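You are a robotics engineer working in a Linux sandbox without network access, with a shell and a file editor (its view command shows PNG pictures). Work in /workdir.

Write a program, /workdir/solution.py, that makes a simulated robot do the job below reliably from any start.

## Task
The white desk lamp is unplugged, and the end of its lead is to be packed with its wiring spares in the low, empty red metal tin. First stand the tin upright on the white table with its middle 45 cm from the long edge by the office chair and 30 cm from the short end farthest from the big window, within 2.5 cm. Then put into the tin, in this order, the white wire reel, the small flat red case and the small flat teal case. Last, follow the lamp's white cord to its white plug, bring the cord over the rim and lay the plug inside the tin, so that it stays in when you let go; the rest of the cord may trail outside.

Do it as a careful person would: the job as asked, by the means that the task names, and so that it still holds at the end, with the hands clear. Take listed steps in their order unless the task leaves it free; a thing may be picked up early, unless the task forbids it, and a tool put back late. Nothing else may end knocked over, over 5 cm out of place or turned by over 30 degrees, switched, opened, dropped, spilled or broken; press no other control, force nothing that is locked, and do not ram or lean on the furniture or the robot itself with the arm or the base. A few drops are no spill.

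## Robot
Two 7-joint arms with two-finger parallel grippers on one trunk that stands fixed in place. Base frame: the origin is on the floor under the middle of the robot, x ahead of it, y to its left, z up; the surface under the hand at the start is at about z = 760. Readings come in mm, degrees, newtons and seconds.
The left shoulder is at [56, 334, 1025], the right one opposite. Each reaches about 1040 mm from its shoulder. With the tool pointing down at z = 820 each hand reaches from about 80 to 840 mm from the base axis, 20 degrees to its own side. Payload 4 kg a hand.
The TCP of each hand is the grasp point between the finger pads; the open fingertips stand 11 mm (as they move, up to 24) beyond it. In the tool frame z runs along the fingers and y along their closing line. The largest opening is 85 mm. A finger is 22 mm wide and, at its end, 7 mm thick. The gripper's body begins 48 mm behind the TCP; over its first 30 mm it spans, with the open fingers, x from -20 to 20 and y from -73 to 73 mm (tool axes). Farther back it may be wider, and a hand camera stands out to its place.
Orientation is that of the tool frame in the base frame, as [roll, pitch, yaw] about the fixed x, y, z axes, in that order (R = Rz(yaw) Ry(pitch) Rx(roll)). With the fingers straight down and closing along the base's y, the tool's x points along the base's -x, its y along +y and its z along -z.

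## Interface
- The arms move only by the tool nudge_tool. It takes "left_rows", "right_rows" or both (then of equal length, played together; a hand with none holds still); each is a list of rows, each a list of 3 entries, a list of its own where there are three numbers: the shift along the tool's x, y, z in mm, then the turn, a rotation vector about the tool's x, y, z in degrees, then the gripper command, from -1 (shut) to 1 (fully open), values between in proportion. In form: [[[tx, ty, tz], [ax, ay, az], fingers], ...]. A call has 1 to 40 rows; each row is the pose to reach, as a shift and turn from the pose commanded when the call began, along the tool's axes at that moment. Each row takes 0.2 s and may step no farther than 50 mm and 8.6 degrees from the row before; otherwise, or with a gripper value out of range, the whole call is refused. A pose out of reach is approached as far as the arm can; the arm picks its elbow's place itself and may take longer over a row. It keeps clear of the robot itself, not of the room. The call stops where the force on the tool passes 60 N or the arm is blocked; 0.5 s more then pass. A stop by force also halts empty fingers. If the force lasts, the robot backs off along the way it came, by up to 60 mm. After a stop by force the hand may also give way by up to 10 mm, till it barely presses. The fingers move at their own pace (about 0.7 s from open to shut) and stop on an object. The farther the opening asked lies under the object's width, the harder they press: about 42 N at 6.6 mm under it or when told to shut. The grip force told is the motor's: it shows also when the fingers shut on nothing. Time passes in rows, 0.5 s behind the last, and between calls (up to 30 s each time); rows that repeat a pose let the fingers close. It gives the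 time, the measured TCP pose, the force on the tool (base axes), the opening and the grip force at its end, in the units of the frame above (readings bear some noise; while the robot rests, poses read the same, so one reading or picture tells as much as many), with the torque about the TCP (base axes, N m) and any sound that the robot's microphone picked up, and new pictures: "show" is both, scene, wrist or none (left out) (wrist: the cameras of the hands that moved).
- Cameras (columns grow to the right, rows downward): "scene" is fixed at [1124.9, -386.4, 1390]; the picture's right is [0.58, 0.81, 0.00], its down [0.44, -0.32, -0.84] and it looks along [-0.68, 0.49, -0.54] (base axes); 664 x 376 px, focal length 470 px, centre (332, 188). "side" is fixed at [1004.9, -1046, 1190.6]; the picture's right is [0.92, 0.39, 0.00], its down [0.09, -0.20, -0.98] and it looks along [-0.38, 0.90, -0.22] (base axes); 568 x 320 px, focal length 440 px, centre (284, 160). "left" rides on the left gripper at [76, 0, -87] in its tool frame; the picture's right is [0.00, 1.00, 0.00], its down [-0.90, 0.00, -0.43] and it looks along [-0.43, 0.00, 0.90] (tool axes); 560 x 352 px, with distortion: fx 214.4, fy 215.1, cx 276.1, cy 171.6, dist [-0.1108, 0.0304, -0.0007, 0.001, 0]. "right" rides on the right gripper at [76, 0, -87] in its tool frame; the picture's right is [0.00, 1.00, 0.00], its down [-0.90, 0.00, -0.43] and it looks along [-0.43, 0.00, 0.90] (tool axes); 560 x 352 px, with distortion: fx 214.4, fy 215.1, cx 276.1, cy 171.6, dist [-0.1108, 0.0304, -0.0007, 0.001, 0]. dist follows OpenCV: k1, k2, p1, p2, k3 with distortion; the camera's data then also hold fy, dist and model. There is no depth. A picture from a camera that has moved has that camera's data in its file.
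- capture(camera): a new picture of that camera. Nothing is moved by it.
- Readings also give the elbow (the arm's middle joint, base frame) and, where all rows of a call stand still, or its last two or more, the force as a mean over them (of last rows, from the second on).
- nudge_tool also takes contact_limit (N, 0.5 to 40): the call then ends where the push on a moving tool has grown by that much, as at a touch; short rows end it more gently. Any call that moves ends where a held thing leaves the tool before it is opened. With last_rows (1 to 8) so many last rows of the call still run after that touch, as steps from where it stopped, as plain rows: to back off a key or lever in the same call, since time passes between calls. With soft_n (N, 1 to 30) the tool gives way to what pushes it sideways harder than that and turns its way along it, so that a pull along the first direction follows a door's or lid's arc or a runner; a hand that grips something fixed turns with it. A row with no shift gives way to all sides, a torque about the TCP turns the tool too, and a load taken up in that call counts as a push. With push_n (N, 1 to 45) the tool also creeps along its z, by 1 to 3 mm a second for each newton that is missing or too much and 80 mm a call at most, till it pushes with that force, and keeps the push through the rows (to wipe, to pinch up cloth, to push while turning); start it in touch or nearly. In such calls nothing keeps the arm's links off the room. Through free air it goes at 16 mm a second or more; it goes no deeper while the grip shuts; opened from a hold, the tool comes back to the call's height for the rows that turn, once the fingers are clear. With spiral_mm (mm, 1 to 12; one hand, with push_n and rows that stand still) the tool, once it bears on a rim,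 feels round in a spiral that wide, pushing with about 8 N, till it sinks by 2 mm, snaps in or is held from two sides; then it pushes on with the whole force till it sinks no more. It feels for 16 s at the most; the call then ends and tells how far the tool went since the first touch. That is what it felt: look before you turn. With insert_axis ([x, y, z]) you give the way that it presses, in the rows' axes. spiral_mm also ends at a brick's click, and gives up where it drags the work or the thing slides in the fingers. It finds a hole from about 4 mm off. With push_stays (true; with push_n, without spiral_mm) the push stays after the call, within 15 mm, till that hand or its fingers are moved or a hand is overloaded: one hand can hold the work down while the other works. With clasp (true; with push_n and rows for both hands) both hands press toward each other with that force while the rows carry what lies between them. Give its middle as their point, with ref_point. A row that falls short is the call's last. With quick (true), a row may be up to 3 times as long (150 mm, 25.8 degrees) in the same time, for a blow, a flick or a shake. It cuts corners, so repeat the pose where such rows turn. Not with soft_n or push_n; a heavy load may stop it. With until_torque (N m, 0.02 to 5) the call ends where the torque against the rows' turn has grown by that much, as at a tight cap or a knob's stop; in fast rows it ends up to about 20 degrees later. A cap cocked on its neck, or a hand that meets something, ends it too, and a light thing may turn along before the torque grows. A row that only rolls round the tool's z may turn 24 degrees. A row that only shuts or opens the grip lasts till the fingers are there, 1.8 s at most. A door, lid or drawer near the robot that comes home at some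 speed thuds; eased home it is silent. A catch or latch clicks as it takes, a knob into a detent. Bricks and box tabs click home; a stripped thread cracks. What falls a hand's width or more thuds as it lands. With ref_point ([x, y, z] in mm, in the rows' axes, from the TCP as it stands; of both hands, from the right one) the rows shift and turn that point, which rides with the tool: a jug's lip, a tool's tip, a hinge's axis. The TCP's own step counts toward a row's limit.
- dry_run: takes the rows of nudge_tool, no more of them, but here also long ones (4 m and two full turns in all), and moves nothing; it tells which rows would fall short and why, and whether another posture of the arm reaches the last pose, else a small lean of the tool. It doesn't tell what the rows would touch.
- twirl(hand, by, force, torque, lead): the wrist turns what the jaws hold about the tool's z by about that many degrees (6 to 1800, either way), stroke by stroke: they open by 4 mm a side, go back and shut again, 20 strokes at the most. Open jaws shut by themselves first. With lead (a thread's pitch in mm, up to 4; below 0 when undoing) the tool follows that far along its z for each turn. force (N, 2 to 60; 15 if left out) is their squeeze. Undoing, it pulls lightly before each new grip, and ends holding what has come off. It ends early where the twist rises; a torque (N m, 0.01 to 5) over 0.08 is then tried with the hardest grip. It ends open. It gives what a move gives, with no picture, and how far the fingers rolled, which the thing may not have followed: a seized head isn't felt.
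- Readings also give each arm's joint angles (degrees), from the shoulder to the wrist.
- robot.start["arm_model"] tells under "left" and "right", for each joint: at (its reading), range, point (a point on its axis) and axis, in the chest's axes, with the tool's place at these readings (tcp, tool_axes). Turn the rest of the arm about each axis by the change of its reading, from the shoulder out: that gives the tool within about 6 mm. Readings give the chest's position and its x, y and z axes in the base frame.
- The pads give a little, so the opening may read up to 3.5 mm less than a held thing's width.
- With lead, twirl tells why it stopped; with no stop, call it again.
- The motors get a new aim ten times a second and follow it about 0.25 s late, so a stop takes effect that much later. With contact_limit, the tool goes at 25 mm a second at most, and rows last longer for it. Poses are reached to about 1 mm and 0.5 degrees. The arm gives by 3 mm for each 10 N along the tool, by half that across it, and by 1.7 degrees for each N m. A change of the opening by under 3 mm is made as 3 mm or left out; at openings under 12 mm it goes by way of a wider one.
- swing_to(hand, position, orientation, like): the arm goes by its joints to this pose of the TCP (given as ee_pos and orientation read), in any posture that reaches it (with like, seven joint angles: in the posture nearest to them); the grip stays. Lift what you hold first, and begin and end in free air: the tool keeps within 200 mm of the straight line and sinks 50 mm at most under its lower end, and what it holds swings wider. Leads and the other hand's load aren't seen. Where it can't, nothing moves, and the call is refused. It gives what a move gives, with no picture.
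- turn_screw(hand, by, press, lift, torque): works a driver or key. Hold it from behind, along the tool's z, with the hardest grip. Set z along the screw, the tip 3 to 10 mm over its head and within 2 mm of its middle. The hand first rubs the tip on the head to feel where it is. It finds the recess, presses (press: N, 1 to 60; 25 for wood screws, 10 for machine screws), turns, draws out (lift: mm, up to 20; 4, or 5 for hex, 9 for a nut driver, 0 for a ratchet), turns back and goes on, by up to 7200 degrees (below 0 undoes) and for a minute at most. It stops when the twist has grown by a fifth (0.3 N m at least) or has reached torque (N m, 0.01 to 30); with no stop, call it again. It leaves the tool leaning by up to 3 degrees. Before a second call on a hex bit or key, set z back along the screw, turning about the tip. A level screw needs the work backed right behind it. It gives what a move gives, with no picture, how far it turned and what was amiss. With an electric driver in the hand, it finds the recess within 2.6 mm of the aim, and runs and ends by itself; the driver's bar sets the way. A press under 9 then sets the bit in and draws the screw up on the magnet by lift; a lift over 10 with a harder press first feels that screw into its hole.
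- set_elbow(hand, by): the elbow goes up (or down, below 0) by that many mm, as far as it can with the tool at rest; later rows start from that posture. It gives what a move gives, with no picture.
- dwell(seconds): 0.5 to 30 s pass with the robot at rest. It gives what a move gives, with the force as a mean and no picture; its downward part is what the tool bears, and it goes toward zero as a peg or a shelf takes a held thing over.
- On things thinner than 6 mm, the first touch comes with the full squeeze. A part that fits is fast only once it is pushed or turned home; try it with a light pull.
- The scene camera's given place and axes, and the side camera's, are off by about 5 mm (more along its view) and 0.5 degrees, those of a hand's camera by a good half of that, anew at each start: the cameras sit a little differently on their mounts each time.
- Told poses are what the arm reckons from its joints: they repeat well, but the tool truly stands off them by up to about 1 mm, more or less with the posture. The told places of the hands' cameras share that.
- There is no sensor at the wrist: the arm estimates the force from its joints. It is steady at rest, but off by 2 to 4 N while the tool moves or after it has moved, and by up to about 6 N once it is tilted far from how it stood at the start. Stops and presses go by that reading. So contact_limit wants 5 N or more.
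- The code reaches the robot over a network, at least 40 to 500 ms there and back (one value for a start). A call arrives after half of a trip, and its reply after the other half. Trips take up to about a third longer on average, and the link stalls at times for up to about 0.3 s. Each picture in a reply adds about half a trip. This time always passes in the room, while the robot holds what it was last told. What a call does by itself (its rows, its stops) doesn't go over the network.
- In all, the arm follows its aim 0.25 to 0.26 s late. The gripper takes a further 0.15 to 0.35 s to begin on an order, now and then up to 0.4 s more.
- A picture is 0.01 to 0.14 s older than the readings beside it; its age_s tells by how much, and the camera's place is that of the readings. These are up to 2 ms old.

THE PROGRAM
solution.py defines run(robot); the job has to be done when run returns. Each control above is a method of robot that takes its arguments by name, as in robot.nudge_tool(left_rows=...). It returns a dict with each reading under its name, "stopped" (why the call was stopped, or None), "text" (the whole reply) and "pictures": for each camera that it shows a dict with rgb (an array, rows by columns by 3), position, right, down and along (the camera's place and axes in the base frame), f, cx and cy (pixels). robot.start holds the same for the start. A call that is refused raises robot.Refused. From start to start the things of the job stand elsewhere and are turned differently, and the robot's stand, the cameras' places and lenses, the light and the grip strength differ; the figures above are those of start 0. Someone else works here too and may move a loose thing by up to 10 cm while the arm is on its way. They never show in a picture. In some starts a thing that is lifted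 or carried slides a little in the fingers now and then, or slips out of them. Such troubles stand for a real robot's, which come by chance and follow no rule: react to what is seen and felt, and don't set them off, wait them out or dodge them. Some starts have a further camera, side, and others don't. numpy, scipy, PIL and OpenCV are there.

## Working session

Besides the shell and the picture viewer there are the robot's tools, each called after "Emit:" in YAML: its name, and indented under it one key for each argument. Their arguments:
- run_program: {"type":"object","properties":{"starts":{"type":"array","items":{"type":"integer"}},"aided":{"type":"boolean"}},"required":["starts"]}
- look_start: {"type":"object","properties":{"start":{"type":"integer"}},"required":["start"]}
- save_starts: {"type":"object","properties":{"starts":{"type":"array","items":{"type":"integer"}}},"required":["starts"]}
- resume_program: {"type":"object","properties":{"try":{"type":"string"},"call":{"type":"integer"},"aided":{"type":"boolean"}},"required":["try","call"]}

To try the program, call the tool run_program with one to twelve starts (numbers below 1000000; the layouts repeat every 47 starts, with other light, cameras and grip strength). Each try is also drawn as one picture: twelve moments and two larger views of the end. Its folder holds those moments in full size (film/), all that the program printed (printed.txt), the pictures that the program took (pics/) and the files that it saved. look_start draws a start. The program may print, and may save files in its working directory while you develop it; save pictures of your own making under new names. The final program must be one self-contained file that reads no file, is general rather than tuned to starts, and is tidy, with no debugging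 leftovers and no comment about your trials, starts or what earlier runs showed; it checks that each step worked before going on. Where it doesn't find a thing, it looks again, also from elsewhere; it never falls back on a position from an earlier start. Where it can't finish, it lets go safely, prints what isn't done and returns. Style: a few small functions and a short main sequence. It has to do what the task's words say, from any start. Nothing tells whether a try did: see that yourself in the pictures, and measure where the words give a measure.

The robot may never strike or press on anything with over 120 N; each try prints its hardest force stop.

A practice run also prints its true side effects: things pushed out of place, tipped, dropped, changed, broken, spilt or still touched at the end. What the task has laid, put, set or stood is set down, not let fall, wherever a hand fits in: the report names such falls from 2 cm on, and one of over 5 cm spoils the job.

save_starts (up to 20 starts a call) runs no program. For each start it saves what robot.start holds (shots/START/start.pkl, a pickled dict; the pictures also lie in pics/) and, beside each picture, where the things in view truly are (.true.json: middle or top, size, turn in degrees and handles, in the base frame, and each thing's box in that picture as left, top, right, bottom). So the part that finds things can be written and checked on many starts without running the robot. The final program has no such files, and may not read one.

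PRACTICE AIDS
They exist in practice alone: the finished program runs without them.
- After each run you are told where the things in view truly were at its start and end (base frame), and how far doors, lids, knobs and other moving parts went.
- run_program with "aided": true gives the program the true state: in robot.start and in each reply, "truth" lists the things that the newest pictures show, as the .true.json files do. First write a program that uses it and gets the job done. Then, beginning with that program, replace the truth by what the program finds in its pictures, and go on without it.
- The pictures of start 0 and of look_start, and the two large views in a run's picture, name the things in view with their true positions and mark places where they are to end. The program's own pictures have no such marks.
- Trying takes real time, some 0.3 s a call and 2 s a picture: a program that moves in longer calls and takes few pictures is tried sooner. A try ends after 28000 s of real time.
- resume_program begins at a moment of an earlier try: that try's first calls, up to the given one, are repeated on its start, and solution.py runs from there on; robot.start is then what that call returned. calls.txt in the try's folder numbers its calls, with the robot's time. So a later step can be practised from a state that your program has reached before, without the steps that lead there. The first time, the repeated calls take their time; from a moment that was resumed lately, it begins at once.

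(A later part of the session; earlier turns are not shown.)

```bash
cd /workdir; sed -n 1,520p solution.py
```

```text
"""Stand the red tin at its place, pack the reel and the two cases into it and lay the lamp's plug in.

The table and the things are found in the hand cameras' pictures, by fitting their outlines. Each step is checked
by sight and by the grip's width; one that fails raises Trouble and is tried anew from a fresh look.
Lengths are in mm and angles in degrees; poses are in the base frame unless another one is named.
"""
from collections import Counter, namedtuple
from copy import copy
from functools import partial
from itertools import product

import cv2
import numpy as np
from scipy import ndimage
from scipy.spatial.transform import Rotation

TABLE = 760.0
UP = np.array([0.0, 0.0, 1.0])
SHOULDER = {"left": np.array([58.0, 334.0, 1025.0]), "right": np.array([58.0, -334.0, 1025.0])}
HOME = {"left": np.array([430.0, 260.0, 1080.0]), "right": np.array([340.0, -440.0, 1100.0])}
UPPER_ARM, FOREARM, HAND = 421.0, 314.0, 309.5
CAMERA, CAMERA_TILT = np.array([76.0, 0.0, -87.0]), 25.5
Pose = namedtuple("Pose", "p R")


class Trouble(Exception):
    """A step went wrong; looking again and trying anew may mend it."""


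# ---------------------------------------------------------------- geometry

def unit(v):
    return v / (np.linalg.norm(v, axis=-1, keepdims=True) + 1e-9)


def turn(axes, *angles):
    """The rotation by the angles about the axes; arrays of angles give arrays of rotations."""
    angles = np.stack(np.broadcast_arrays(*angles), -1)
    turns = Rotation.from_euler(axes, angles.reshape(-1, len(axes)), degrees=True)
    return turns.as_matrix().reshape(*angles.shape[:-1], 3, 3)


def wrap(angle):
    return (angle + 180) % 360 - 180


def heading_of(v):
    return np.degrees(np.arctan2(v[..., 1], v[..., 0]))


def apart(a, b):
    return float(np.hypot(a[0] - b[0], a[1] - b[1]))


def attitude(heading, tilt, lean=0.0):
    """The tool pointing down, tilted towards the heading and leant sideways, its camera ahead."""
    return turn("ZXY", heading, lean, 180 - tilt) @ turn("z", 180)


def compose(a, b):
    return Pose(a.p + (a.R @ b.p[..., None])[..., 0], a.R @ b.R)


def inverse(a):
    return Pose(-a.R.T @ a.p, a.R.T)


def shifted(pose, by):
    return Pose(pose.p + by, pose.R)


def backed(pose, by):
    """The tool's pose drawn back along its fingers."""
    return shifted(pose, -by * pose.R[..., 2])


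def upright(place, yaw):
    return Pose(np.array(place, float), turn("z", yaw))


def batch(poses):
    """Many poses as one, with arrays for its parts."""
    return Pose(*map(np.array, zip(*poses)))


def angle_between(a, b):
    return np.degrees(np.arccos(np.clip(((a.R * b.R).sum((-1, -2)) - 1) / 2, -1, 1)))


def between(a, b, step, angle):
    """Poses on the straight way from a to b, the last one being b."""
    spin = Rotation.from_matrix(a.R.T @ b.R).as_rotvec()
    count = int(max(np.linalg.norm(b.p - a.p) / step, np.degrees(np.linalg.norm(spin)) / angle)) + 1
    shares = np.arange(1, count + 1) / count
    turns = Rotation.from_rotvec(shares[:, None] * spin).as_matrix()
    return [Pose(a.p + (b.p - a.p) * s, a.R @ R) for s, R in zip(shares, turns)]


def path(start, goals, step, angle):
    poses = [start]
    for goal in goals:
        poses += between(poses[-1], goal, step, angle)
    return poses[1:]

# ---------------------------------------------------------------- pictures

class View:
    """A hand camera's picture, as maps of brightness, red and teal in which the hand itself is blanked."""

    def __init__(self, picture, tool, opening, offset=np.zeros(3)):
        self.picture, self.tool = picture, tool
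        self.eye = np.array(picture["position"]) + tool.R @ offset
        self.axes = np.array([picture["right"], picture["down"], picture["along"]])
        self.focal = np.array([picture["f"], picture.get("fy", picture["f"])])
        self.centre = np.array([picture["cx"], picture["cy"]])
        rgb = cv2.GaussianBlur(picture["rgb"].astype(np.float32), (0, 0), 0.7) + 8
        pale = rgb[(rgb.min(2) > 0.72 * rgb.max(2)) & (rgb.min(2) > 90) & (rgb.max(2) < 250)]
        tint = np.median(pale / pale.mean(1, keepdims=True), axis=0) if len(pale) else np.float32([1, 1, 1])
        red, green, blue = np.log(rgb / tint).transpose(2, 0, 1)
        self.hidden = self.hand_pixels(opening)
        self.grey = np.minimum(np.minimum(red, green), blue)
        self.maps = {"grey": self.grey,
                     "red": np.clip(red - np.maximum(green, blue) - np.abs(green - blue) / 2, 0, 0.7),
                     "teal": np.clip(np.minimum(green, blue) - red, 0, 0.5)}
        self.maps["pale"] = np.where(self.maps["red"] + self.maps["teal"] < 0.25, self.grey, np.float32(np.nan))
        self.hide(self.hidden)

    def hide(self, pixels):
        self.hidden = self.hidden | pixels
        self.maps = {name: np.where(self.hidden, np.float32(np.nan), image) for name, image in self.maps.items()}

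    def without(self, tone, points):
        """A map in which the body spanned by the points is blanked."""
        image = self.maps[tone].copy()
        cv2.fillConvexPoly(image, self.hull(points), np.nan)
        return image

    def hull(self, points):
        return cv2.convexHull(np.clip(self.project(points), -3000, 3000).astype(np.int32))

    def bend(self, x, y):
        k1, k2, p1, p2, k3 = self.picture["dist"]
        r = x * x + y * y
        gain = 1 + r * (k1 + r * (k2 + r * k3))
        return x * gain + 2 * p1 * x * y + p2 * (r + 2 * x * x), y * gain + 2 * p2 * x * y + p1 * (r + 2 * y * y)

    def project(self, points):
        local = (points - self.eye) @ self.axes.T
        depth = np.maximum(local[..., 2], 1.0)
        return np.stack(self.bend(local[..., 0] / depth, local[..., 1] / depth), -1) * self.focal + self.centre

    def on_plane(self, pixels, height):
        """Where the pixels' rays meet a level plane (behind the camera for rays that rise)."""
        seen = (pixels - self.centre) / self.focal
        true = seen
        for _ in range(20):
            true = true + seen - np.stack(self.bend(true[..., 0], true[..., 1]), -1)
        rays = true @ self.axes[:2] + self.axes[2]
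        return self.eye + rays * (height - self.eye[2]) / rays[..., 2:]

    def hand_pixels(self, opening):
        tip, half = fingertip(opening), opening / 2
        pad = [(x, half + y, tip + z) for x in (-12.5, 12.5)
               for y, z in [(-1.5, 1.5), (9, 1.5), (12, -18), (12, -40), (-1.5, -40)]]
        link = [(x, y, z) for x in (-16, 18)
                for y, z in [(half - 5, tip - 43), (half + 26, tip - 46), (62, -76), (8, -76)]]
        palm = [(x, y, z) for x in (-30, 28) for y in (-30, 30) for z in (-58, -76)]
        mask = np.zeros(self.picture["rgb"].shape[:2], np.uint8)
        for part, jaw in product((pad, link, palm), (-1, 1)):
            cv2.fillConvexPoly(mask, self.hull(self.tool.p + np.array(part) * [1, jaw, 1] @ self.tool.R.T), 1)
        return mask > 0

    def millimetres(self, point):
        """The size of a pixel at a point."""
        return np.linalg.norm(point - self.eye) / self.focal[0]


def sample(image, pixels):
    """The image's values at the pixels; NaN outside it."""
    flat = np.clip(pixels.reshape(-1, 2), -9, 9999).astype(np.float32)
    grid = np.pad(flat, [(0, 1024 - len(flat) % 1024), (0, 0)]).reshape(-1, 1024, 2)
    values = cv2.remap(image, grid, None, cv2.INTER_LINEAR, borderValue=np.nan)
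    return values.ravel()[:len(flat)].reshape(pixels.shape[:-1])


def contrast(view, image, points, normals, gap):
    """By how much the image is higher just inside the edge points than just outside."""
    return sample(image, view.project(points - gap * normals)) - sample(image, view.project(points + gap * normals))


def refine(score, C, R, spread, shifts, spins, rounds=9, keep=1):
    """Improve a batch of poses by random steps that shrink; gives the best ones first."""
    random = np.random.default_rng(0)
    for size in np.geomspace(spread, 0.5, rounds):
        steps = size * random.random((len(C), 24, 1)) * (np.arange(24) > 0)[:, None]
        moves = steps * random.normal(size=(len(C), 24, len(shifts))) @ shifts
        twists = 0.05 * steps * random.normal(size=(len(C), 24, len(spins))) @ spins
        C = (C[:, None] + moves).reshape(-1, 3)
        R = Rotation.from_rotvec(twists.reshape(-1, 3)).as_matrix() @ np.repeat(R, 24, axis=0)
        scores = score(C, R, size).reshape(-1, 24)
        order = np.argsort(-scores.max(1))[:max(keep, int(0.7 * len(scores)))]
        best = order * 24 + scores.argmax(1)[order]
        C, R, scores = C[best], R[best], scores.ravel()[best]
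    return C, R, scores


# ---------------------------------------------------------------- finding the tin, the reel and the cases

def circle(radius, height, count, sense=1.0):
    """Edge points and their outward normals, as rows of six."""
    angles = np.linspace(0, 2 * np.pi, count, endpoint=False)
    out = np.c_[np.cos(angles), np.sin(angles), 0 * angles]
    return np.c_[radius * out + height * UP, sense * out]


def line(start, end, normal, count):
    return np.c_[np.linspace(start, end, count), np.tile(normal, (count, 1))]


REEL_EDGES = np.r_[circle(7.3, 20, 20, -1), circle(23.8, 20, 24)]
CASE_EDGES = np.concatenate(
    [line((17.5, -21, 7), (17.5, 21, 7), (1, 0, 0), 10), line((-3.2, -18, 14), (-3.2, 18, 14), (-1, 0, 0), 8)]
    + [line((-1, 23.4 * side, 7), (15, 23.4 * side, 7), (0, side, 0), 5) for side in (-1, 1)]
    + [line((-14, 20 * side, 14), (-6, 20 * side, 14), (0, -side, 0), 3) for side in (-1, 1)]
    + [line((-14, 23.6 * side, 7), (-6, 23.6 * side, 7), (0, side, 0), 3) for side in (-1, 1)])

# The map in which a thing shows, its spot there (radii of a disc and a ring, and which is brighter), its edges,
# its half sizes, the rounding of its corners, its width in the jaws and the score from which a fit is trusted.
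Kind = namedtuple("Kind", "tone spot edges half rounding width sure")
KINDS = {
    "tin": Kind("red", (42, 64, 80, 1), circle(49.5, 60, 48), (50, 50, 30), 50, 6, 0.6),
    "reel": Kind("pale", (6, 11, 21, -1), REEL_EDGES, (24, 24, 10), 24, 48, 0.8),
    "red case": Kind("red", (12, 34, 42, 1), CASE_EDGES, (19, 25, 7), 2, 50, 0.63),
    "teal case": Kind("teal", (12, 34, 42, 1), CASE_EDGES, (19, 25, 7), 2, 50, 0.56),
    "plug": Kind("grey", None, None, (22, 22, 22), 10, 36, 1.35),
}
SPARES = ("reel", "red case", "teal case")


def spots(view, image, spot, height, table, area, count):
    """The places on the table where a disc stands out most from the ring round it."""
    u, v = np.meshgrid(np.arange(-40, area[0] + 40, 2.0), np.arange(-40, area[1] + 40, 2.0))
    points = table.p + np.stack([u, v, 0 * u + height], -1) @ table.R.T
    plan = sample(image, view.project(points))
    behind = view.eye + (points - view.eye) * (view.eye[2] - TABLE) / (view.eye[2] - TABLE - height)
    known = np.isfinite(plan) & (((behind - table.p) @ table.R)[..., :2].min(-1) > 4)
    disc, inner, outer, sense = spot
    radius = 2 * np.hypot(*np.mgrid[-(outer // 2):outer // 2 + 1, -(outer // 2):outer // 2 + 1])
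    means = []
    for part in (radius <= disc, (radius >= inner) & (radius <= outer)):
        kernel = np.float32(part / part.sum())
        share = cv2.filter2D(np.float32(known), -1, kernel, borderType=cv2.BORDER_CONSTANT)
        total = cv2.filter2D(np.where(known, plan, np.float32(0)), -1, kernel, borderType=cv2.BORDER_CONSTANT)
        means.append(np.where(share > 0.4, total / np.maximum(share, 0.4), np.nan))
    response = np.nan_to_num(sense * (means[0] - means[1])) * (u > 0) * (v > 0) * (u < area[0]) * (v < area[1])
    peaks = (response == ndimage.maximum_filter(response, 15)) & (response > 0.03)
    return points[peaks][np.argsort(-response[peaks])[:count]] - height * UP


def edge_score(view, image, edges):
    def score(C, R, size):
        points = C[:, None] + edges[:, :3] @ R.transpose(0, 2, 1)
        normals = edges[:, 3:] @ R.transpose(0, 2, 1)
        steps = contrast(view, image, points, normals, max(size, 1.3 * view.millimetres(C[0])))
        marks = np.sign(steps) * np.log1p(np.abs(steps) / 0.06) / 2
        return np.nansum(marks, 1) / np.maximum(np.isfinite(marks).sum(1), 0.6 * len(edges))
    return score


def fit(view, image, name, places, spread=6.0):
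    """The pose near one of the places in which the thing's edges suit the picture best, and how well."""
    yaws = range(0, 360, 30) if "case" in name else [0]
    C = np.repeat(places, len(yaws), axis=0)
    R = np.array([turn("z", yaw) for yaw in yaws] * len(places))
    if "case" in name:
        C = C - 6 * R[:, :, 0]
    C, R, scores = refine(edge_score(view, image, KINDS[name].edges), C, R, spread, np.eye(3)[:2], UP[None], keep=3)
    return Pose(C[0], R[0] if "case" in name else np.eye(3)), scores[0]


def camera_offset(view, opening):
    """How far the hand's camera truly sits from its told place (tool axes), judged by the outline of the fingertips."""
    tip, half = fingertip(opening) - 1, opening / 2 + 0.7
    edges = np.concatenate([line((11, half + 1, tip), (11, half + 6, tip), (0, 0, 1), 4),
                            line((8, half, tip), (-6, half, tip), (0, -1, 0), 4),
                            line((-11, half, tip - 3), (-11, half, tip - 30), (-1, 0, 0), 4),
                            line((11, half + 7, tip - 2), (11, half + 7, tip - 12), (0, 1, 0), 4)])
    edges = np.r_[edges, edges * [1, -1, 1, 1, -1, 1]]

    def score(C, R, size):
        points = C[:, None] + edges[:, :3] @ view.tool.R.T
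        steps = contrast(view, -view.grey, points, edges[:, 3:] @ view.tool.R.T, max(size, 0.8))
        return np.sqrt(np.clip(np.nan_to_num(steps), 0, 0.8)).mean(1)

    C = view.tool.p + np.array(list(product(np.arange(-8, 8.1, 1.6), repeat=3)))
    C = C[np.argsort(-score(C, None, 1.2))[:12]]
    C, _, scores = refine(score, C, np.tile(np.eye(3), (12, 1, 1)), 1.2, np.eye(3), np.zeros((1, 3)))
    return (view.tool.p - C[0]) @ view.tool.R, scores[0]

# ---------------------------------------------------------------- finding the plug

PLUG_HALF, PLUG_BEVEL = np.array([19.8, 17.7, 12.0]), 5.5
PLUG_CORE = PLUG_HALF - PLUG_BEVEL
PLUG_BALLS = np.array([(*(corner * PLUG_CORE), PLUG_BEVEL) for corner in product((-1, 1), repeat=3)]
                      + [(0, 9.5, -29, 2), (0, -9.5, -29, 2), (30, 0, 2.5, 4), (45, 0, 2.5, 2)])


def cordless(view, place):
    """The brightness map with bright lines as thin as the cord wiped out."""
    size = 2 * int(4 / view.millimetres(place) + 0.5) + 1
    image = cv2.morphologyEx(view.grey, cv2.MORPH_OPEN, cv2.getStructuringElement(cv2.MORPH_ELLIPSE, (size, size)))
    return np.where(view.hidden, np.float32(np.nan), cv2.GaussianBlur(image, (0, 0), 0.6))


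def box_outline(C, R, eye):
    """The six edges that bound the plug's body as seen from the eye: middles, half lengths, normals and shares."""
    sight, axes = unit(C - eye)[:, None], R.transpose(0, 2, 1)
    normals = unit(np.cross(axes, sight))
    normals = np.concatenate([normals, -normals], 1)
    middles = C[:, None] + (np.sign(np.round(normals @ R, 4)) * PLUG_CORE) @ axes + PLUG_BEVEL * normals
    reach = np.tile(axes * PLUG_CORE[:, None], (1, 2, 1))
    lengths = np.linalg.norm(np.cross(reach, sight), axis=-1)
    return middles, reach, normals, lengths / lengths.sum(1, keepdims=True)


def edge_marks(view, image, middles, reach, normals, gap, count, darker):
    """How clearly straight edges show, a brighter inside counting for more than a darker one."""
    def mark(step):
        return np.log1p(np.minimum(np.abs(step), 0.25) / 0.03) * np.where(step.T > 0, 1, darker).T

    centre = view.project(middles)
    along, across = view.project(middles + reach) - centre, view.project(middles + gap * normals) - centre
    pixels = centre[:, :, None] + along[:, :, None] * np.linspace(-0.9, 0.9, count)[:, None]
    steps = np.nan_to_num(sample(image, pixels - across[:, :, None]) - sample(image, pixels + across[:, :, None]))
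    return (mark(steps).mean(2) + mark(steps.mean(2))) / 2


def pin_marks(view, C, R, gap):
    """How clearly the two pins show as thin lines, where the plug's body doesn't hide them."""
    points = np.array(list(product([0], (-9.5, 9.5), (-18, -23, -28))))
    eye = (view.eye - C)[:, None] @ R
    through = points + eye * (-PLUG_HALF[2] - points[:, 2:]) / np.maximum(eye[..., 2:], 1)
    shown = np.clip((np.abs(through) - PLUG_HALF)[..., :2].max(-1) / 3, 0, 1)
    middles = C[:, None] + points @ R.transpose(0, 2, 1)
    across = (3 + gap) * unit(np.cross(R[:, :, 2], C - view.eye))[:, None]
    left, middle, right = (sample(view.maps["grey"], view.project(middles + side * across)) for side in (-1, 0, 1))
    ridge = np.maximum(np.minimum(left, right) - middle, 0.5 * (middle - np.maximum(left, right)))
    return (np.nan_to_num(np.log1p(np.clip(ridge, 0, 0.2) / 0.03) - 0.4) * shown).mean(1)


def sleeve_marks(view, C, R, gap):
    """How clearly the cord's sleeve shows: bright against the table, but also shaded in front of the plug."""
    sight, sleeve = unit(C - view.eye), R[:, :, 0]
    away, normals = (sleeve * sight).sum(1), unit(np.cross(sleeve, sight))[:, None] * [[1], [-1]]
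    middles = (C + 28 * sleeve + 2.5 * R[:, :, 2])[:, None] + 4.4 * normals
    darker = np.where(away < -0.7, 0.7, -0.3)
    marks = edge_marks(view, view.maps["grey"], middles, 5 * sleeve[:, None], normals, gap, 3, darker)
    return ((marks.mean(1) + marks.min(1)) / 2 - 0.4) * np.clip(2.2 * (0.75 - away), 0, 1)


def plug_score(views, place):
    """A score for poses of the plug (x towards its cord, pins along -z), by its outline, sleeve and pins."""
    bodies = [cordless(view, place) for view in views]

    def score(C, R, size):
        total = 0
        for view, body in zip(views, bodies):
            gap = 1.3 * view.millimetres(place) * max(1, size / 1.5)
            middles, reach, normals, shares = box_outline(C, R, view.eye)
            outline = (edge_marks(view, body, middles, reach, normals, gap, 5, 0.5) * shares).sum(1)
            total = total + outline + 0.22 * sleeve_marks(view, C, R, gap) + 0.4 * pin_marks(view, C, R, gap)
        return total / len(views)
    return score


def plug_middle(plugs):
    """The middle of the whole plug, its pins included."""
    return plugs.p - 9.5 * plugs.R[..., 2]


def plug_foot(C, R):
    """The height of the plug's lowest point over the table."""
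    return (C[:, 2:] + R[:, 2] @ PLUG_BALLS[:, :3].T - PLUG_BALLS[:, 3]).min(1) - TABLE


def resting(C, R):
    """A bonus for poses in which the plug can lie on the table, most likely on its pins."""
    foot = plug_foot(C, R)
    askew = 0.3 * np.minimum(np.abs(R[:, 2, 1]), 0.25) + 0.12 * (R[:, 2, 2] < -0.2) + np.maximum(-R[:, 2, 0] - 0.55, 0)
    return 0.08 - 0.03 * np.maximum(-foot - 2, 0) - 0.015 * np.maximum(foot - 2, 0) - askew


def fit_plug(views, place, bonus=resting):
    """The pose of the plug near the place, and how well it suits the pictures."""
    looks, random, on_table = plug_score(views, place), np.random.default_rng(0), bonus is resting

    def score(C, R, size):
        return looks(C, R, size) + bonus(C, R)

    angles = random.uniform(-1, 1, (8000, 3)) * [180, 50, 120]
    angles[:4000 * on_table, 2] = 0
    R = Rotation.from_euler("ZYX", angles, degrees=True).as_matrix()
    C = place + 8 * random.normal(size=(8000, 3))
    C[:, 2] -= on_table * plug_foot(C, R)
    best = np.argsort(-score(C, R, 4.5))[:200]
    C, R, _ = refine(score, C[best], R[best], 4, np.eye(3), np.eye(3), 10, 12)
    C, R = np.repeat(C[:8], 8, 0), (R[:8, None] @ Rotation.create_group("D4").as_matrix()).reshape(-1, 3, 3)
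    C, R, scores = refine(score, C, R, 2, np.eye(3), np.eye(3), 12, 24)
    return Pose(C[0], R[0]), scores[0]


def spot_plug(views, places, count):
    """The likeliest plugs round the given places on the table, as (pose, score), the best one first."""
    C = np.repeat(places + 28 * UP, 4, axis=0)
    R = np.tile([turn("z", yaw) for yaw in (0, 22, 45, 67)], (len(places), 1, 1))
    found = []
    for view in views:
        middles, reach, normals, shares = box_outline(C, R, view.eye)
        marks = edge_marks(view, cordless(view, places.mean(0)), middles, reach, normals, 5.0, 3, 0.25)
        scores = (np.sqrt(marks) * shares).sum(1)
        for _ in range(count):
            place = C[scores.argmax()]
            scores = np.where(np.linalg.norm(C - place, axis=1) < 35, -1, scores)
            showing = [other for other in views if np.isfinite(sample(other.maps["grey"], other.project(place)))]
            if showing and all(apart(place, pose.p) > 20 for pose, _ in found):
                found.append(fit_plug(showing, place))
    return sorted(found, key=lambda plug: -plug[1])


def whitened(view, tin):
    """The view with its brightness in shares of the table's round the tin, so that only white things show edges."""
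    level = np.nanmedian(sample(view.maps["grey"], view.project(tin.p + circle(75, 0, 40)[:, :3])))
    view = copy(view)
    view.grey = np.float32(0.3 * np.clip(np.exp(view.grey - level), 0.2, 1.3))
    view.maps = {"grey": view.grey}
    view.hide(view.hidden)
    return view


def whiteness(view, C, R):
    """For each pose of the plug, how much of its body is white in the whitened view."""
    points = C[:, None] + np.array(list(product((-13, 0, 13), (-11, 0, 11), (-5, 7)))) @ R.transpose(0, 2, 1)
    return np.clip(np.nan_to_num(sample(view.grey, view.project(points)) - 0.15) / 0.06, 0, 1).mean(1)


def fit_plug_at_tin(views, tin):
    """The pose of the plug in or on the tin, or None; its whole body has to be white, as a case's label is too."""
    def bonus(C, R):
        return np.mean([whiteness(view, C, R) for view in views], axis=0) - 1 + 0.1 * R[:, 2, 2]

    views = [whitened(view, tin) for view in views]
    for places in ([(-22, 0, 52), (-10, 0, 70), (20, 0, 70)], circle(52, 66, 10)[:, :3]):
        pose, score = max((fit_plug(views, tin.p + tin.R @ place, bonus) for place in places), key=lambda fit: fit[1])
        if score > 1.1 and whiteness(views[-1], *batch([pose])) > 0.6:
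            return pose
    return None


def plug_distance(plug, points):
    """Signed distance of points from the plug's body."""
    q = np.abs((points - plug.p) @ plug.R) - PLUG_CORE
    return np.linalg.norm(np.maximum(q, 0), axis=-1) - PLUG_BEVEL


def cord_marks(view, points, along):
    """By how much a line that runs this way through the points is brighter than both its sides."""
    def brightness(aside):
        return np.mean([sample(view.maps["grey"], view.project(points + aside + on * along)) for on in (-3, 0, 3)], 0)

    across = unit(np.cross(along, points - view.eye))
    left, right = (np.fmin(brightness(3.2 * side * across), brightness(4.6 * side * across)) for side in (-1, 1))
    return brightness(0) - np.maximum(left, right)


def cord_points(views, plug):
    """Points round the plug, 3 mm apart, that look like its cord in all the views."""
    points = np.random.default_rng(0).uniform([-85, -85, TABLE - plug.p[2]], [85, 85, 100], (250000, 3)) + plug.p
    points = points[plug_distance(plug, points) > 5]
    for view in views:
        pixels, white = view.project(points), sample(view.grey, view.project(plug.p))
        ridges = sample(cv2.dilate(view.grey - cordless(view, plug.p), None), pixels)
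        points = points[(ridges > 0.02) & (sample(view.grey, pixels) > white - 0.45)]
    ways = unit(np.array(list(product((-1.0, 0.0, 1.0), repeat=3))[:13]))
    marks = np.nan_to_num([np.min([cord_marks(view, points, way) for view in views], 0) for way in ways])
    return 3 * np.unique(np.round(points[marks.max(0) > 0.03] / 3), axis=0)

# ---------------------------------------------------------------- the hand's shape and the room it needs

def fingertip(opening):
    """How far the fingertips stand beyond the TCP."""
    return np.sqrt(57.5 ** 2 - (opening / 2 - 5.7) ** 2) - 33.1


def hand_balls(opening):
    """Balls (x, y, z, radius in the tool frame) that fill the fingers, the gripper, its camera and the wrist."""
    tip, half = fingertip(opening), opening / 2
    finger = [(half + out, tip - back, r) for out, back, r in
              [(3.5, 3.5, 3.5), (3.5, 12, 3.5), (4, 21, 4), (5, 30, 5), (9, 39, 6), (17, 45, 7), (25, 51, 7)]]
    finger += [((half + 85) / 2, (tip - 126) / 2, 8), (60, -78, 10)]
    balls = [(side * max(11 - r, 8 * (r > 5)), jaw * y, z, r)
             for (y, z, r), jaw, side in product(finger, (-1, 1), (-1, 1))]
    balls += [(0, 0, z, r) for z, r in [(-105, 40), (-140, 44), (-180, 47), (-225, 47), (-270, 47), (-310, 52)]]
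    balls += [(0, 20, -70, 21), (0, -20, -70, 21), (82, 0, -100, 28), (-48, 0, -125, 28),
              (55, 20, -180, 35), (55, -20, -180, 35)]
    return np.array(balls, float)


Block = namedtuple("Block", "pose half rounding hollow", defaults=[False])


def distance_to(block, points):
    """Signed distance of points from an upright block with rounded corners; a hollow one is only its wall."""
    x, y, z = np.moveaxis(np.abs((points - block.pose.p) @ block.pose.R) - block.half, -1, 0)
    x, y = x + block.rounding, y + block.rounding
    side = np.hypot(np.maximum(x, 0), np.maximum(y, 0)) + np.minimum(np.maximum(x, y), 0) - block.rounding
    if block.hollow:
        side = np.abs(side + 2.5) - 2.5
    return np.hypot(np.maximum(side, 0), np.maximum(z, 0)) + np.minimum(np.maximum(side, z), 0)
```

```bash
cd /workdir; sed -n 520,1010p solution.py
```

```text
def clearance(poses, balls, blocks):
    """For each pose, the least gap (up to 30 mm) between the balls and the blocks, and that to the table."""
    points = poses.p[:, None] + balls[:, :3] @ poses.R.transpose(0, 2, 1)
    gaps = np.full(len(points), 30.0)
    for block in blocks:
        near = np.minimum(distance_to(block, backed(poses, 80).p), distance_to(block, backed(poses, 260).p)) < 165
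        gaps[near] = np.minimum(gaps[near], (distance_to(block, points[near]) - balls[:, 3]).min(1))
    return gaps, (points[..., 2] - balls[:, 3]).min(1) - TABLE


# ---------------------------------------------------------------- one arm

class Arm:
    """An arm's last readings, the opening asked of its jaws, what they hold, and where its camera truly sits."""

    def __init__(self, robot, side):
        self.robot, self.side, self.reading = robot, side, robot.start
        self.home = Pose(HOME[side], attitude(0, 15))
        self.asked, self.load = 85.0, None
        self.offset, self.trust = np.zeros(3), 0.5

    def told(self, name):
        return self.reading[f"{self.side}_{name}"]

    @property
    def pose(self):
        return Pose(np.array(self.told("ee_pos")), turn("xyz", *self.told("orientation")))

    @property
    def opening(self):
        return self.told("grip_width")

    def holds(self, name):
        return self.load is not None and self.load.name == name

    def bearing(self, point):
        return heading_of(point - SHOULDER[self.side])

    def twist(self, poses):
        return abs(wrap(heading_of(poses.R[..., 0]) - self.bearing(poses.p)))

    def wrist(self, poses):
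        """The way from the shoulder to the wrist."""
        return backed(poses, HAND).p - SHOULDER[self.side]

    def reaches(self, poses):
        far = np.linalg.norm(self.wrist(poses), axis=-1)
        return (far > 275) & (far < 727) & (self.twist(poses) < 140)

    def straightness(self, poses):
        """From 0 to 1, how near the hand comes to lining up with the forearm, where the wrist may flip over."""
        wrist = self.wrist(poses)
        far, tool = np.linalg.norm(wrist, axis=-1), poses.R[..., 2]
        bend = np.arccos(np.clip((far ** 2 + FOREARM ** 2 - UPPER_ARM ** 2) / (2 * FOREARM * far), -1, 1))
        droop = bend - np.arcsin(wrist[..., 2] / far)
        ahead = (tool * unit(wrist * [1, 1, 0])).sum(-1)
        return np.clip((20 - np.degrees(np.arctan2(-tool[..., 2], ahead) - droop)) / 20, 0, 1)

    @property
    def wound(self):
        """Whether the wrist's joints stand so far round that they may run into their stops."""
        return abs(self.told("joint angles")[4]) > 95

    def view(self, picture):
        """The picture as a view; with the jaws wide open it also serves to check the camera's mount."""
        if self.opening > 84:
            offset, trust = camera_offset(View(picture, self.pose, self.opening), self.opening)
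            if trust > self.trust:
                self.offset, self.trust = offset, trust
        return View(picture, self.pose, self.opening, self.offset)

    def look(self):
        return self.view(self.robot.capture(camera=self.side)["pictures"][self.side])

    def play(self, poses, **options):
        start = inverse(self.pose)
        fingers = float(np.clip(self.asked / 42.5 - 1, -1, 1))
        steps = [compose(start, pose) for pose in poses]
        rows = [[s.p.tolist(), Rotation.from_matrix(s.R).as_rotvec(degrees=True).tolist(), fingers] for s in steps]
        self.reading = self.robot.nudge_tool(**{self.side + "_rows": rows}, show="none", **options)
        if self.load and (self.opening < self.load.least or "left the tool" in (self.reading["stopped"] or "")):
            name, self.load = self.load.name, None
            raise Trouble(f"the {name} left the fingers")
        return self.reading["stopped"]

    def follow(self, goals, step, **options):
        poses = path(self.pose, goals, step, min(step / 2, 7.0))
        for first in range(0, len(poses), 40):
            stopped = self.play(poses[first:first + 40], **options)
            if stopped:
                return stopped
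        return None

    def move(self, *goals, step=36.0):
        """Go through the poses on straight lines; slowly with the plug, lest its cord tug at the lamp."""
        stopped = self.follow(goals, 7.0 if self.holds("plug") else step)
        if stopped:
            raise Trouble(f"the {self.side} arm was stopped: {stopped}")

    def feel(self, *goals, limit=7.0):
        """Go slowly and stop at a touch; gives the way that is left, a degree of turn counting as a millimetre."""
        self.follow(goals, 5.0, contact_limit=limit)
        return np.linalg.norm(goals[-1].p - self.pose.p) + max(angle_between(goals[-1], self.pose) - 3, 0)

    def grip(self, opening):
        self.asked, self.load = opening, None
        self.play([self.pose] * 2)
        return self.opening

    def raise_elbow(self):
        """Bring the elbow back up where it has swung out sideways."""
        if abs(self.told("joint angles")[2]) > 40 and self.told("elbow")[2] < 1300:
            self.reading = self.robot.set_elbow(hand=self.side, by=250)

    def swing_home(self):
        """Take up the usual posture: elbow up, camera ahead."""
        turn_in = self.bearing(self.home.p) * (1 if self.side == "right" else -1)
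        self.reading = self.robot.swing_to(
            hand=self.side, position=self.home.p.tolist(), like=[turn_in, 10, 0, 90, 0, 60, 0],
            orientation=Rotation.from_matrix(self.home.R).as_euler("xyz", degrees=True).tolist())

# ---------------------------------------------------------------- the table and what stands on it

# In the table's frame x runs along the edge by the chair and y along the short end, from their common corner.
GOAL = np.array([300.0, 450.0, 0.0])
PALE_EDGE = (3.0, 0.0)  # by how much the table seems larger, as the side of its short end shows pale too
WORK_AREA = (800, 680)
LOOKOUTS = [(230, 230, 72, 450), (470, 170, 68, 420), (270, 500, 68, 380), (100, 100, 78, 330), (100, 400, 72, 330),
            (620, 120, 62, 300), (520, 380, 60, 330), (300, 60, 72, 300)]  # x, y, how steeply and from how far
CORD_LOOKOUTS = [(240, 760, 62, 330), (320, 430, 68, 360), (130, 470, 70, 330)]
CORD_ROOT, CORD_LENGTH = np.array([480.0, 760.0, 0.0]), 560.0
FURNISHING = {  # middle, half sizes, turn, rounding
    "lamp head": ((500, 570, 298), (192, 24, 14), 0, 0), "lamp arm": ((500, 650, 370), (25, 75, 70), 0, 0),
    "lamp post": ((515, 700, 215), (30, 18, 215), 0, 0), "lamp foot": ((530, 685, 10), (62, 67, 12), 0, 0),
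    "speaker": ((106, 912, 54), (40, 40, 54), 10, 10), "spool": ((599, 100, 23), (18, 18, 23), 0, 18),
    "pot": ((660, 880, 95), (165, 125, 97), 0, 30), "stapler": ((720, 700, 20), (100, 60, 20), 0, 0),
    "canvas": ((400, 925, 95), (95, 60, 97), 0, 0), "tall canvas": ((320, 960, 140), (80, 22, 140), 0, 0),
    "wall": ((400, 1100, 240), (900, 110, 600), 0, 0), "cart": ((-200, 800, -60), (180, 250, 200), 0, 0),
    "mat": ((900, 405, -20), (252, 146, 20), 0, 0),
}
TURNED_HEAD = ((527, 547, 298), (192, 24, 14), 20, 0)  # where the lamp's head goes if the cord tugs its foot round


def table_edges(view):
    """Points in the table's plane where a plain, pale surface ends, with the directions into that surface."""
    rgb = cv2.GaussianBlur(view.picture["rgb"], (0, 0), 1).astype(np.float32)
    low, high = rgb.min(2), rgb.max(2)
    slope = np.stack([cv2.Sobel(low, cv2.CV_32F, 1, 0), cv2.Sobel(low, cv2.CV_32F, 0, 1)], -1)
    free = ~ndimage.binary_dilation(view.hidden, iterations=12)
    plain = free & (high - low < 0.22 * high) & (low > 0.55 * np.percentile(low[free], 90))
    plain &= np.linalg.norm(slope, axis=-1) < 32
    edges = cv2.Canny(np.int16(slope[..., 0]), np.int16(slope[..., 1]), 40, 80, L2gradient=True)
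    rows, columns = np.nonzero(free & (edges > 0))
    pixels, inward = np.c_[columns, rows], unit(slope[rows, columns])
    points, further, inside = (view.on_plane(pixels + step, TABLE) for step in (0, inward[:, ::-1] * [-1, 1], inward))
    normals = unit(np.cross(further - points, UP))
    normals *= np.sign(((inside - points) * normals).sum(1, keepdims=True))
    good = np.all([sample(np.float32(plain), pixels + step * inward) > 0.5 for step in (6, 10, 14)], axis=0)
    good &= ((points - view.eye) @ view.axes[2] > 0) & (np.linalg.norm(points - view.eye, axis=1) < 1000)
    return np.c_[points, normals][good]


def find_table(views):
    """The table's frame, from the two edges that meet at the corner before the robot; None if they don't show."""
    edges = np.concatenate([table_edges(view) for view in views])

    def strongest_line(inward):
        offsets = edges[edges[:, 3:] @ inward > 0.95, :3] @ inward
        votes = ndimage.gaussian_filter1d(np.histogram(offsets, 800, (-200, 600))[0].astype(float), 3)
        return votes.max(), votes.argmax() - 199.5

    frames = [turn("z", yaw) for yaw in np.arange(-75, -15, 0.2)]
    lines = np.array([[strongest_line(R[:, axis]) for axis in (0, 1)] for R in frames])
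    best = lines[:, :, 0].prod(1).argmax()
    votes, offsets = lines[best].T
    return Pose(frames[best] @ [*(offsets + PALE_EDGE), TABLE], frames[best]) if votes.min() > 2 else None


# ---------------------------------------------------------------- what is known, and getting about

Load = namedtuple("Load", "name pose least")  # a held thing, its pose in the tool frame, the least opening on it


def block_of(name, pose):
    kind = KINDS[name]
    middle = [*pose.p[:2], pose.p[2] if name == "plug" else pose.p[2] + kind.half[2]]
    return Block(upright(middle, heading_of(pose.R[:, 0])), np.array(kind.half), kind.rounding)


def room(arm, poses, opening, blocks):
    """The gap round the hand at each pose; far below zero where the arm can't take the pose."""
    gaps, able = np.full(len(poses.p), -100.0), arm.reaches(poses)
    sideways, below = clearance(Pose(poses.p[able], poses.R[able]), hand_balls(opening), blocks)
    gaps[able] = np.where(below > 0, sideways, -100)
    return gaps


def laden_balls(arm):
    """Balls that fill the hand and what it holds."""
    balls = hand_balls(max(arm.asked, arm.opening))
    if not arm.load:
        return balls
    body = block_of(arm.load.name, upright((0, 0, 0), 0))
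    corners = body.pose.p + (body.half - body.half[2]) * list(product((-1, 1), (-1, 1), [0]))
    radius = body.half[2] + 18 * arm.holds("plug")
    return np.r_[balls, np.c_[arm.load.pose.p + corners @ arm.load.pose.R.T, [radius] * 4]]


def ways_to(arm, goal):
    """Ways to the pose, as lists of their corners: straight, over the things or drawn back."""
    def turning_points(pose):
        back = unit((SHOULDER[arm.side] - pose.p) * [1, 1, 0])
        return [shifted(pose, max(TABLE + height - pose.p[2], 0) * UP + far * back)
                for height, far in [(0, 0), (90, 0), (140, 0), (90, 120), (180, 120), (200, 240)]]

    if np.linalg.norm(goal.p - arm.pose.p) < 50 and angle_between(goal, arm.pose) < 10:
        yield [goal]
        return
    for first, last in product(turning_points(arm.pose), turning_points(goal)):
        middle = (first.p + last.p) / 2
        yield [first, last, goal]
        yield [first, Pose(middle, attitude(arm.bearing(middle), 25)), last, goal]


def viewpoints(arm, point, down, far, aside):
    """Poses that show the point from about that steeply above, that far off and that much aside: eyes, poses, costs.

    From afar the point is in the picture's middle; from close by it may be off it, to spare the wrist."""
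    close = far < 250
    changes = np.array(list(product((0, -10, 10, -20, 20, -35, 35, -50, 50), (0, -8, 8, -16, 16, -24, -32),
                                    (0, 30, 60, 100), (0, 0.5, 1) if close else [0], range(0, 1 + 60 * close, 10))))
    swing, dip, further, straighten, lower = changes.T
    swing, slope = aside + swing, down + dip
    eyes = point - (far + further)[:, None] * turn("ZY", arm.bearing(point) + swing, slope)[..., 0]
    R = attitude(arm.bearing(point) + swing * (1 - straighten), 90 + CAMERA_TILT - slope - lower)
    poses = Pose(eyes - R @ CAMERA, R)
    up, across, ahead = (unit(point - eyes)[:, None] @ R @ turn("y", -CAMERA_TILT))[:, 0].T
    askance = np.maximum(np.maximum(np.abs(across) / 0.75, np.abs(up - 0.22 * ahead) / 0.3) - ahead, 0)
    return eyes, poses, np.abs(changes) @ [1, 1.2, 0.25, 2, 0.1] + 300 * askance + 30 * close * arm.straightness(poses)


class Bench:
    """The arms, the table, where the things on it were last seen and which ones are in the tin."""

    def __init__(self, robot):
        self.left, self.right = Arm(robot, "left"), Arm(robot, "right")
        self.views = [arm.view(robot.start["pictures"][arm.side]) for arm in (self.left, self.right)]
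        self.table, self.surveyed, self.packed = None, False, []
        self.things, self.lost = {}, {}  # the poses that hold, and those in doubt, of which the hands still keep clear
        self.cord, self.tugged = np.zeros((0, 3)), False  # the cord near the plug, and whether it may have been moved
        self.layings, self.berths = 0, []  # how often the plug was let go in the tin, and the poses meant for it
        self.mendings = 0  # how often the tin was set right with the plug in it
        self.balked = []  # the tool's poses in grips that failed

    def spot(self, x, y, z=0.0):
        return self.table.p + self.table.R @ [x, y, z]

    @property
    def goal(self):
        return self.spot(*GOAL)

    def lead(self, plugs):
        """How much cord it takes from the lamp to the plug's sleeve."""
        return np.linalg.norm(plugs.p + 45 * plugs.R[..., 0] - self.spot(*CORD_ROOT), axis=-1)

    def blocks(self, but=()):
        fixed = [Block(compose(self.table, upright(middle, yaw)), np.array(half), rounding)
                 for middle, half, yaw, rounding in [*FURNISHING.values()] + [TURNED_HEAD] * self.tugged]
        return fixed + [block_of(name, pose) for name, pose in (self.lost | self.things).items() if name not in but]

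    def travel(self, arm, goal):
        """Go to the pose by the shortest way that leaves room and doesn't pull on the cord."""
        def lead(poses):
            tethered = arm.holds("plug") or (arm.holds("tin") and self.layings)
            return self.lead(compose(poses, arm.load.pose)) if tethered else 0

        def cost(way):
            poses = batch(path(start, way, 30, 10))
            gaps, below = clearance(poses, balls, blocks)
            pull = np.maximum(lead(poses) - max(lead(start), lead(goal)) - 10, 0)
            squeeze = np.maximum(30 - np.minimum(gaps, below + 10), 0) ** 2 / 30
            return (1 + 8 * ~arm.reaches(poses) + 3 * arm.straightness(poses) + squeeze + pull).sum()

        start, balls, blocks = arm.pose, laden_balls(arm), self.blocks()
        way = min(ways_to(arm, goal), key=cost)
        corners = [pose for pose in way if np.linalg.norm(pose.p - start.p) * np.linalg.norm(pose.p - goal.p) > 1]
        for pose in corners + [goal]:
            arm.move(pose)
            arm.raise_elbow()

    def unwind(self, arm):
        if arm.wound:
            self.travel(arm, arm.home)
            arm.swing_home()

    def look_at(self, point, down, far, aside=0.0):
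        """The left hand's view of the point, from where there is room and nothing is in the way."""
        arm = self.left
        eyes, poses, costs = viewpoints(arm, point, down, far, aside)
        blocks = [block for block in self.blocks() if distance_to(block, point) > 15]
        free = np.min([distance_to(block, np.linspace(point, eyes, 20)).min(0) for block in blocks], axis=0)
        costs += 2 * np.maximum(28 - free, 0) + 10 * np.maximum(25 - room(arm, poses, 85, self.blocks()), 0)
        arm.asked = arm.asked if arm.load else 85
        self.travel(arm, Pose(poses.p[costs.argmin()], poses.R[costs.argmin()]))
        return arm.look()

    def image_for(self, view, name):
        tone = KINDS[name].tone
        if name == "tin" or "tin" not in self.things:
            return view.maps[tone]
        return view.without(tone, self.things["tin"].p + np.r_[circle(55, 60, 16), circle(46, 0, 16)][:, :3])

    def notice(self, view, name):
        """Look for the thing all over the table in the view, and note its pose if it is there."""
        kind, image = KINDS[name], self.image_for(view, name)
        places = spots(view, image, kind.spot, 2 * kind.half[2], self.table, WORK_AREA, 8 if name == "reel" else 3)
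        pose, score = fit(view, image, name, places) if len(places) else (None, 0)
        if score > kind.sure:
            self.things[name] = pose
        return score > kind.sure

    def confirm(self, view, name, within, shown=0.8):
        """Check that the thing, of which that share should show, lies as last seen; note its pose more exactly."""
        def unmoved(pose, limit):
            return apart(pose.p, before.p) < limit and not ("case" in name and angle_between(before, pose) > 20)

        before = self.lost[name] = self.things.pop(name)
        pose, score = fit(view, self.image_for(view, name), name, before.p[None], 4.0)
        if score > shown * KINDS[name].sure and unmoved(pose, min(within, 12)):
            self.things[name] = pose
        elif not (self.notice(view, name) and unmoved(self.things[name], within)):
            raise Trouble(f"the {name} isn't as it was last seen")

    def search(self, names):
        """Look over the table from one place after another till all the things are found; gives the views."""
        views = []
        for x, y, down, far in LOOKOUTS:
            missing = [name for name in names if name not in self.things]
            if not missing:
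                break
            views.append(self.look_at(self.spot(x, y), down, far))
            for name in missing:
                self.notice(views[-1], name)
        return views

    def where(self, name):
        if name not in self.things:
            find_plug(self) if name == "plug" else self.search([name])
        if name not in self.things:
            raise Trouble(f"the {name} is not to be seen")
        return self.things[name]


# ---------------------------------------------------------------- choosing a grip, taking and setting down

# Both poses are the tool's in the thing's frame: as the jaws come round it, and once they have squared it.
Grip = namedtuple("Grip", "entry hold opening width cost")
Plan = namedtuple("Plan", "arm grip target mark")


def fingers_at(tip, R, width):
    return backed(Pose(np.array(tip, float), R), fingertip(width))


def tin_grips(opening, height):
    """The tin is taken by its wall, on the hand's right or left, the fingertips reaching down to that height."""
    for heading, tilt, side in product(range(0, 360, 15), (15, 22, 30, 38), (-1, 1)):
        tip = (0, (41 + height / 9) * side, height)
        hold = compose(upright((0, 0, 0), heading), fingers_at(tip, attitude(0, tilt, -9 * side), 2))
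        yield Grip(hold, hold, opening, 6, 0)


def spare_grips(name, tilts, either_way=False):
    """The reel is taken from any side, a case by its ends or, if either way will do, also by its sides."""
    headings = range(0, 360, 15) if name == "reel" else range(0, 360, 90 if either_way else 180)
    for heading, tilt, play in product(headings, tilts, (22, 12)):
        width = 38 if "case" in name and heading % 180 else KINDS[name].width
        ahead = min(tilt / 4 - (6 if name == "reel" else 10), 0)
        tip = (ahead, 0, 13 if name == "reel" else max(6.5, 2.5 + 11 * np.sin(np.radians(tilt))))
        hold = compose(upright((0, 0, 0), heading), fingers_at(tip, attitude(0, tilt), width))
        yield Grip(hold, hold, width + play, width, 12 - play / 2)


def ease(arm, poses, opening, blocks):
    """How well the hand can come to the poses: by the room round it, an easy wrist and a steep tool, camera on top."""
    gaps = np.minimum(room(arm, poses, opening, blocks), room(arm, backed(poses, 50), opening, blocks))
    rise, lean, pitch = np.degrees(np.arcsin(0.999 * poses.R[:, 2].T))
    strain = arm.twist(poses) / 30 + 3 * arm.straightness(poses) + (90 + pitch) / 8 + np.maximum(pitch + 40, 0) / 2
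    strain += np.abs(lean) / 5 + np.maximum(-10 - rise, 0) / 2
    return np.where(gaps > -2, np.minimum(gaps, 15) - strain, -np.inf)


def likeness(poses, others):
    """For each of the others, a cost for the poses that are much like it."""
    return [np.maximum(15 - np.linalg.norm(poses.p - other.p, axis=1) / 2 - angle_between(other, poses) / 3, 0)
            for other in others]


def plan_move(bench, name, grips, targets, arms, blocks=None):
    """The best arm, grip and target (from pairs of a pose and its cost), or None if none will do.

    The hand has to keep clear of the other things, or of the blocks given for the thing's place and for the target."""
    thing, grips, picks = bench.where(name), list(grips), []
    here, there = blocks or [bench.blocks([name])] * 2
    if not targets:
        return None
    for arm, opening in product(arms, {grip.opening for grip in grips}):
        alike = [grip for grip in grips if grip.opening == opening]
        entries = compose(thing, batch(grip.entry for grip in alike))
        marks = ease(arm, entries, opening, here) - 6 * (arm is bench.right) - sum(likeness(entries, bench.balked))
        picks += [(mark - grip.cost, arm, grip) for mark, grip in zip(marks, alike) if mark > -np.inf]
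    places, costs = batch(pose for pose, _ in targets), np.array([cost for _, cost in targets])
    plan, tried = None, set()
    for mark, arm, grip in sorted(picks, key=lambda pick: -pick[0]):
        if (arm, id(grip.hold)) in tried or (plan and mark + 15 - costs.min() < plan.mark):
            continue
        tried.add((arm, id(grip.hold)))
        marks = mark + ease(arm, compose(places, grip.hold), grip.width + 10, there) - costs
        if marks.max() > (plan.mark if plan else -np.inf):
            plan = Plan(arm, grip, targets[marks.argmax()][0], marks.max())
    return plan


def take(bench, name, plan, leeway=5):
    """Look at the thing again, grip it and lift it, if the grip is as wide as planned, within the leeway."""
    arm, grip = plan.arm, plan.grip
    check = confirm_plug if name == "plug" else Bench.confirm
    arm.asked = 85
    bench.unwind(arm)
    bench.travel(arm, backed(compose(bench.things[name], grip.entry), 65))
    check(bench, arm.look(), name, 20)
    entry = compose(bench.things[name], grip.entry)
    arm.grip(grip.opening)
    arm.move(backed(entry, 42))
    bench.balked.append(entry)
    if arm.feel(entry) > 5:
        raise Trouble(f"the fingers met something at the {name}")
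    if name != "plug":
        bench.confirm(arm.look(), name, 7)
    width = arm.grip(0)
    del bench.things[name]
    if width < 2.5 or abs(width - grip.width) > leeway:
        arm.grip(grip.opening)
        raise Trouble(f"the grip on the {name} is {width:.0f} mm wide")
    bench.balked.pop()
    bench.lost.pop(name, None)
    arm.load = Load(name, inverse(grip.hold), width / 2 if name == "tin" else width / 3)
    arm.move(shifted(arm.pose, (45 if name == "plug" else 30) * UP), step=10)


def let_go(arm, play):
    """Open the jaws by that much, and again while the thing wedges in them; draw them back, clear of any cord."""
    away = backed(arm.pose, 100 if arm.holds("plug") else 55)
    for _ in range(3):
        arm.grip(arm.opening + play)
        if arm.told("grasp_force") < 1.2:
            break
    arm.move(away, step=10)


def set_down(bench, arm, target):
    """Lower the held thing till the table bears it, and let go."""
    name, pose = arm.load.name, compose(target, inverse(arm.load.pose))
    bench.travel(arm, shifted(pose, 25 * UP))
    arm.feel(shifted(pose, -5 * UP))
    let_go(arm, 18)
    bench.things[name] = target


def free_spots(bench, name):
    """Poses on the near part of the table, clear of the other things and the goal, that suit the left hand."""
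    others = [pose.p for other, pose in bench.things.items() if other != name] + [bench.goal]
    places = [bench.spot(x, y) for x, y in product(range(90, 400, 60), range(90, 340, 60))]
    gaps = [min(apart(place, other) for other in others) for place in places]
    costs = [max(170 - gap, 0) / 10 + apart(place, bench.spot(200, 200)) / 50 for place, gap in zip(places, gaps)]
    return [(upright(place, bench.left.bearing(place) + flip), cost)
            for place, gap, cost in zip(places, gaps, costs) if gap > 115 for flip in (0, 180)]


def fetch_near(bench, name):
    """Bring a spare, with either hand, to where the left hand can take it well."""
    grips = spare_grips(name, (5, 15, 25, 35, 45), either_way=True)
    plan = plan_move(bench, name, grips, free_spots(bench, name), [bench.left, bench.right])
    if plan is None:
        raise Trouble(f"no hand can get at the {name}")
    if plan.arm is bench.right:
        bench.travel(bench.left, bench.left.home)
    take(bench, name, plan)
    set_down(bench, plan.arm, plan.target)
    if plan.arm is bench.right:
```

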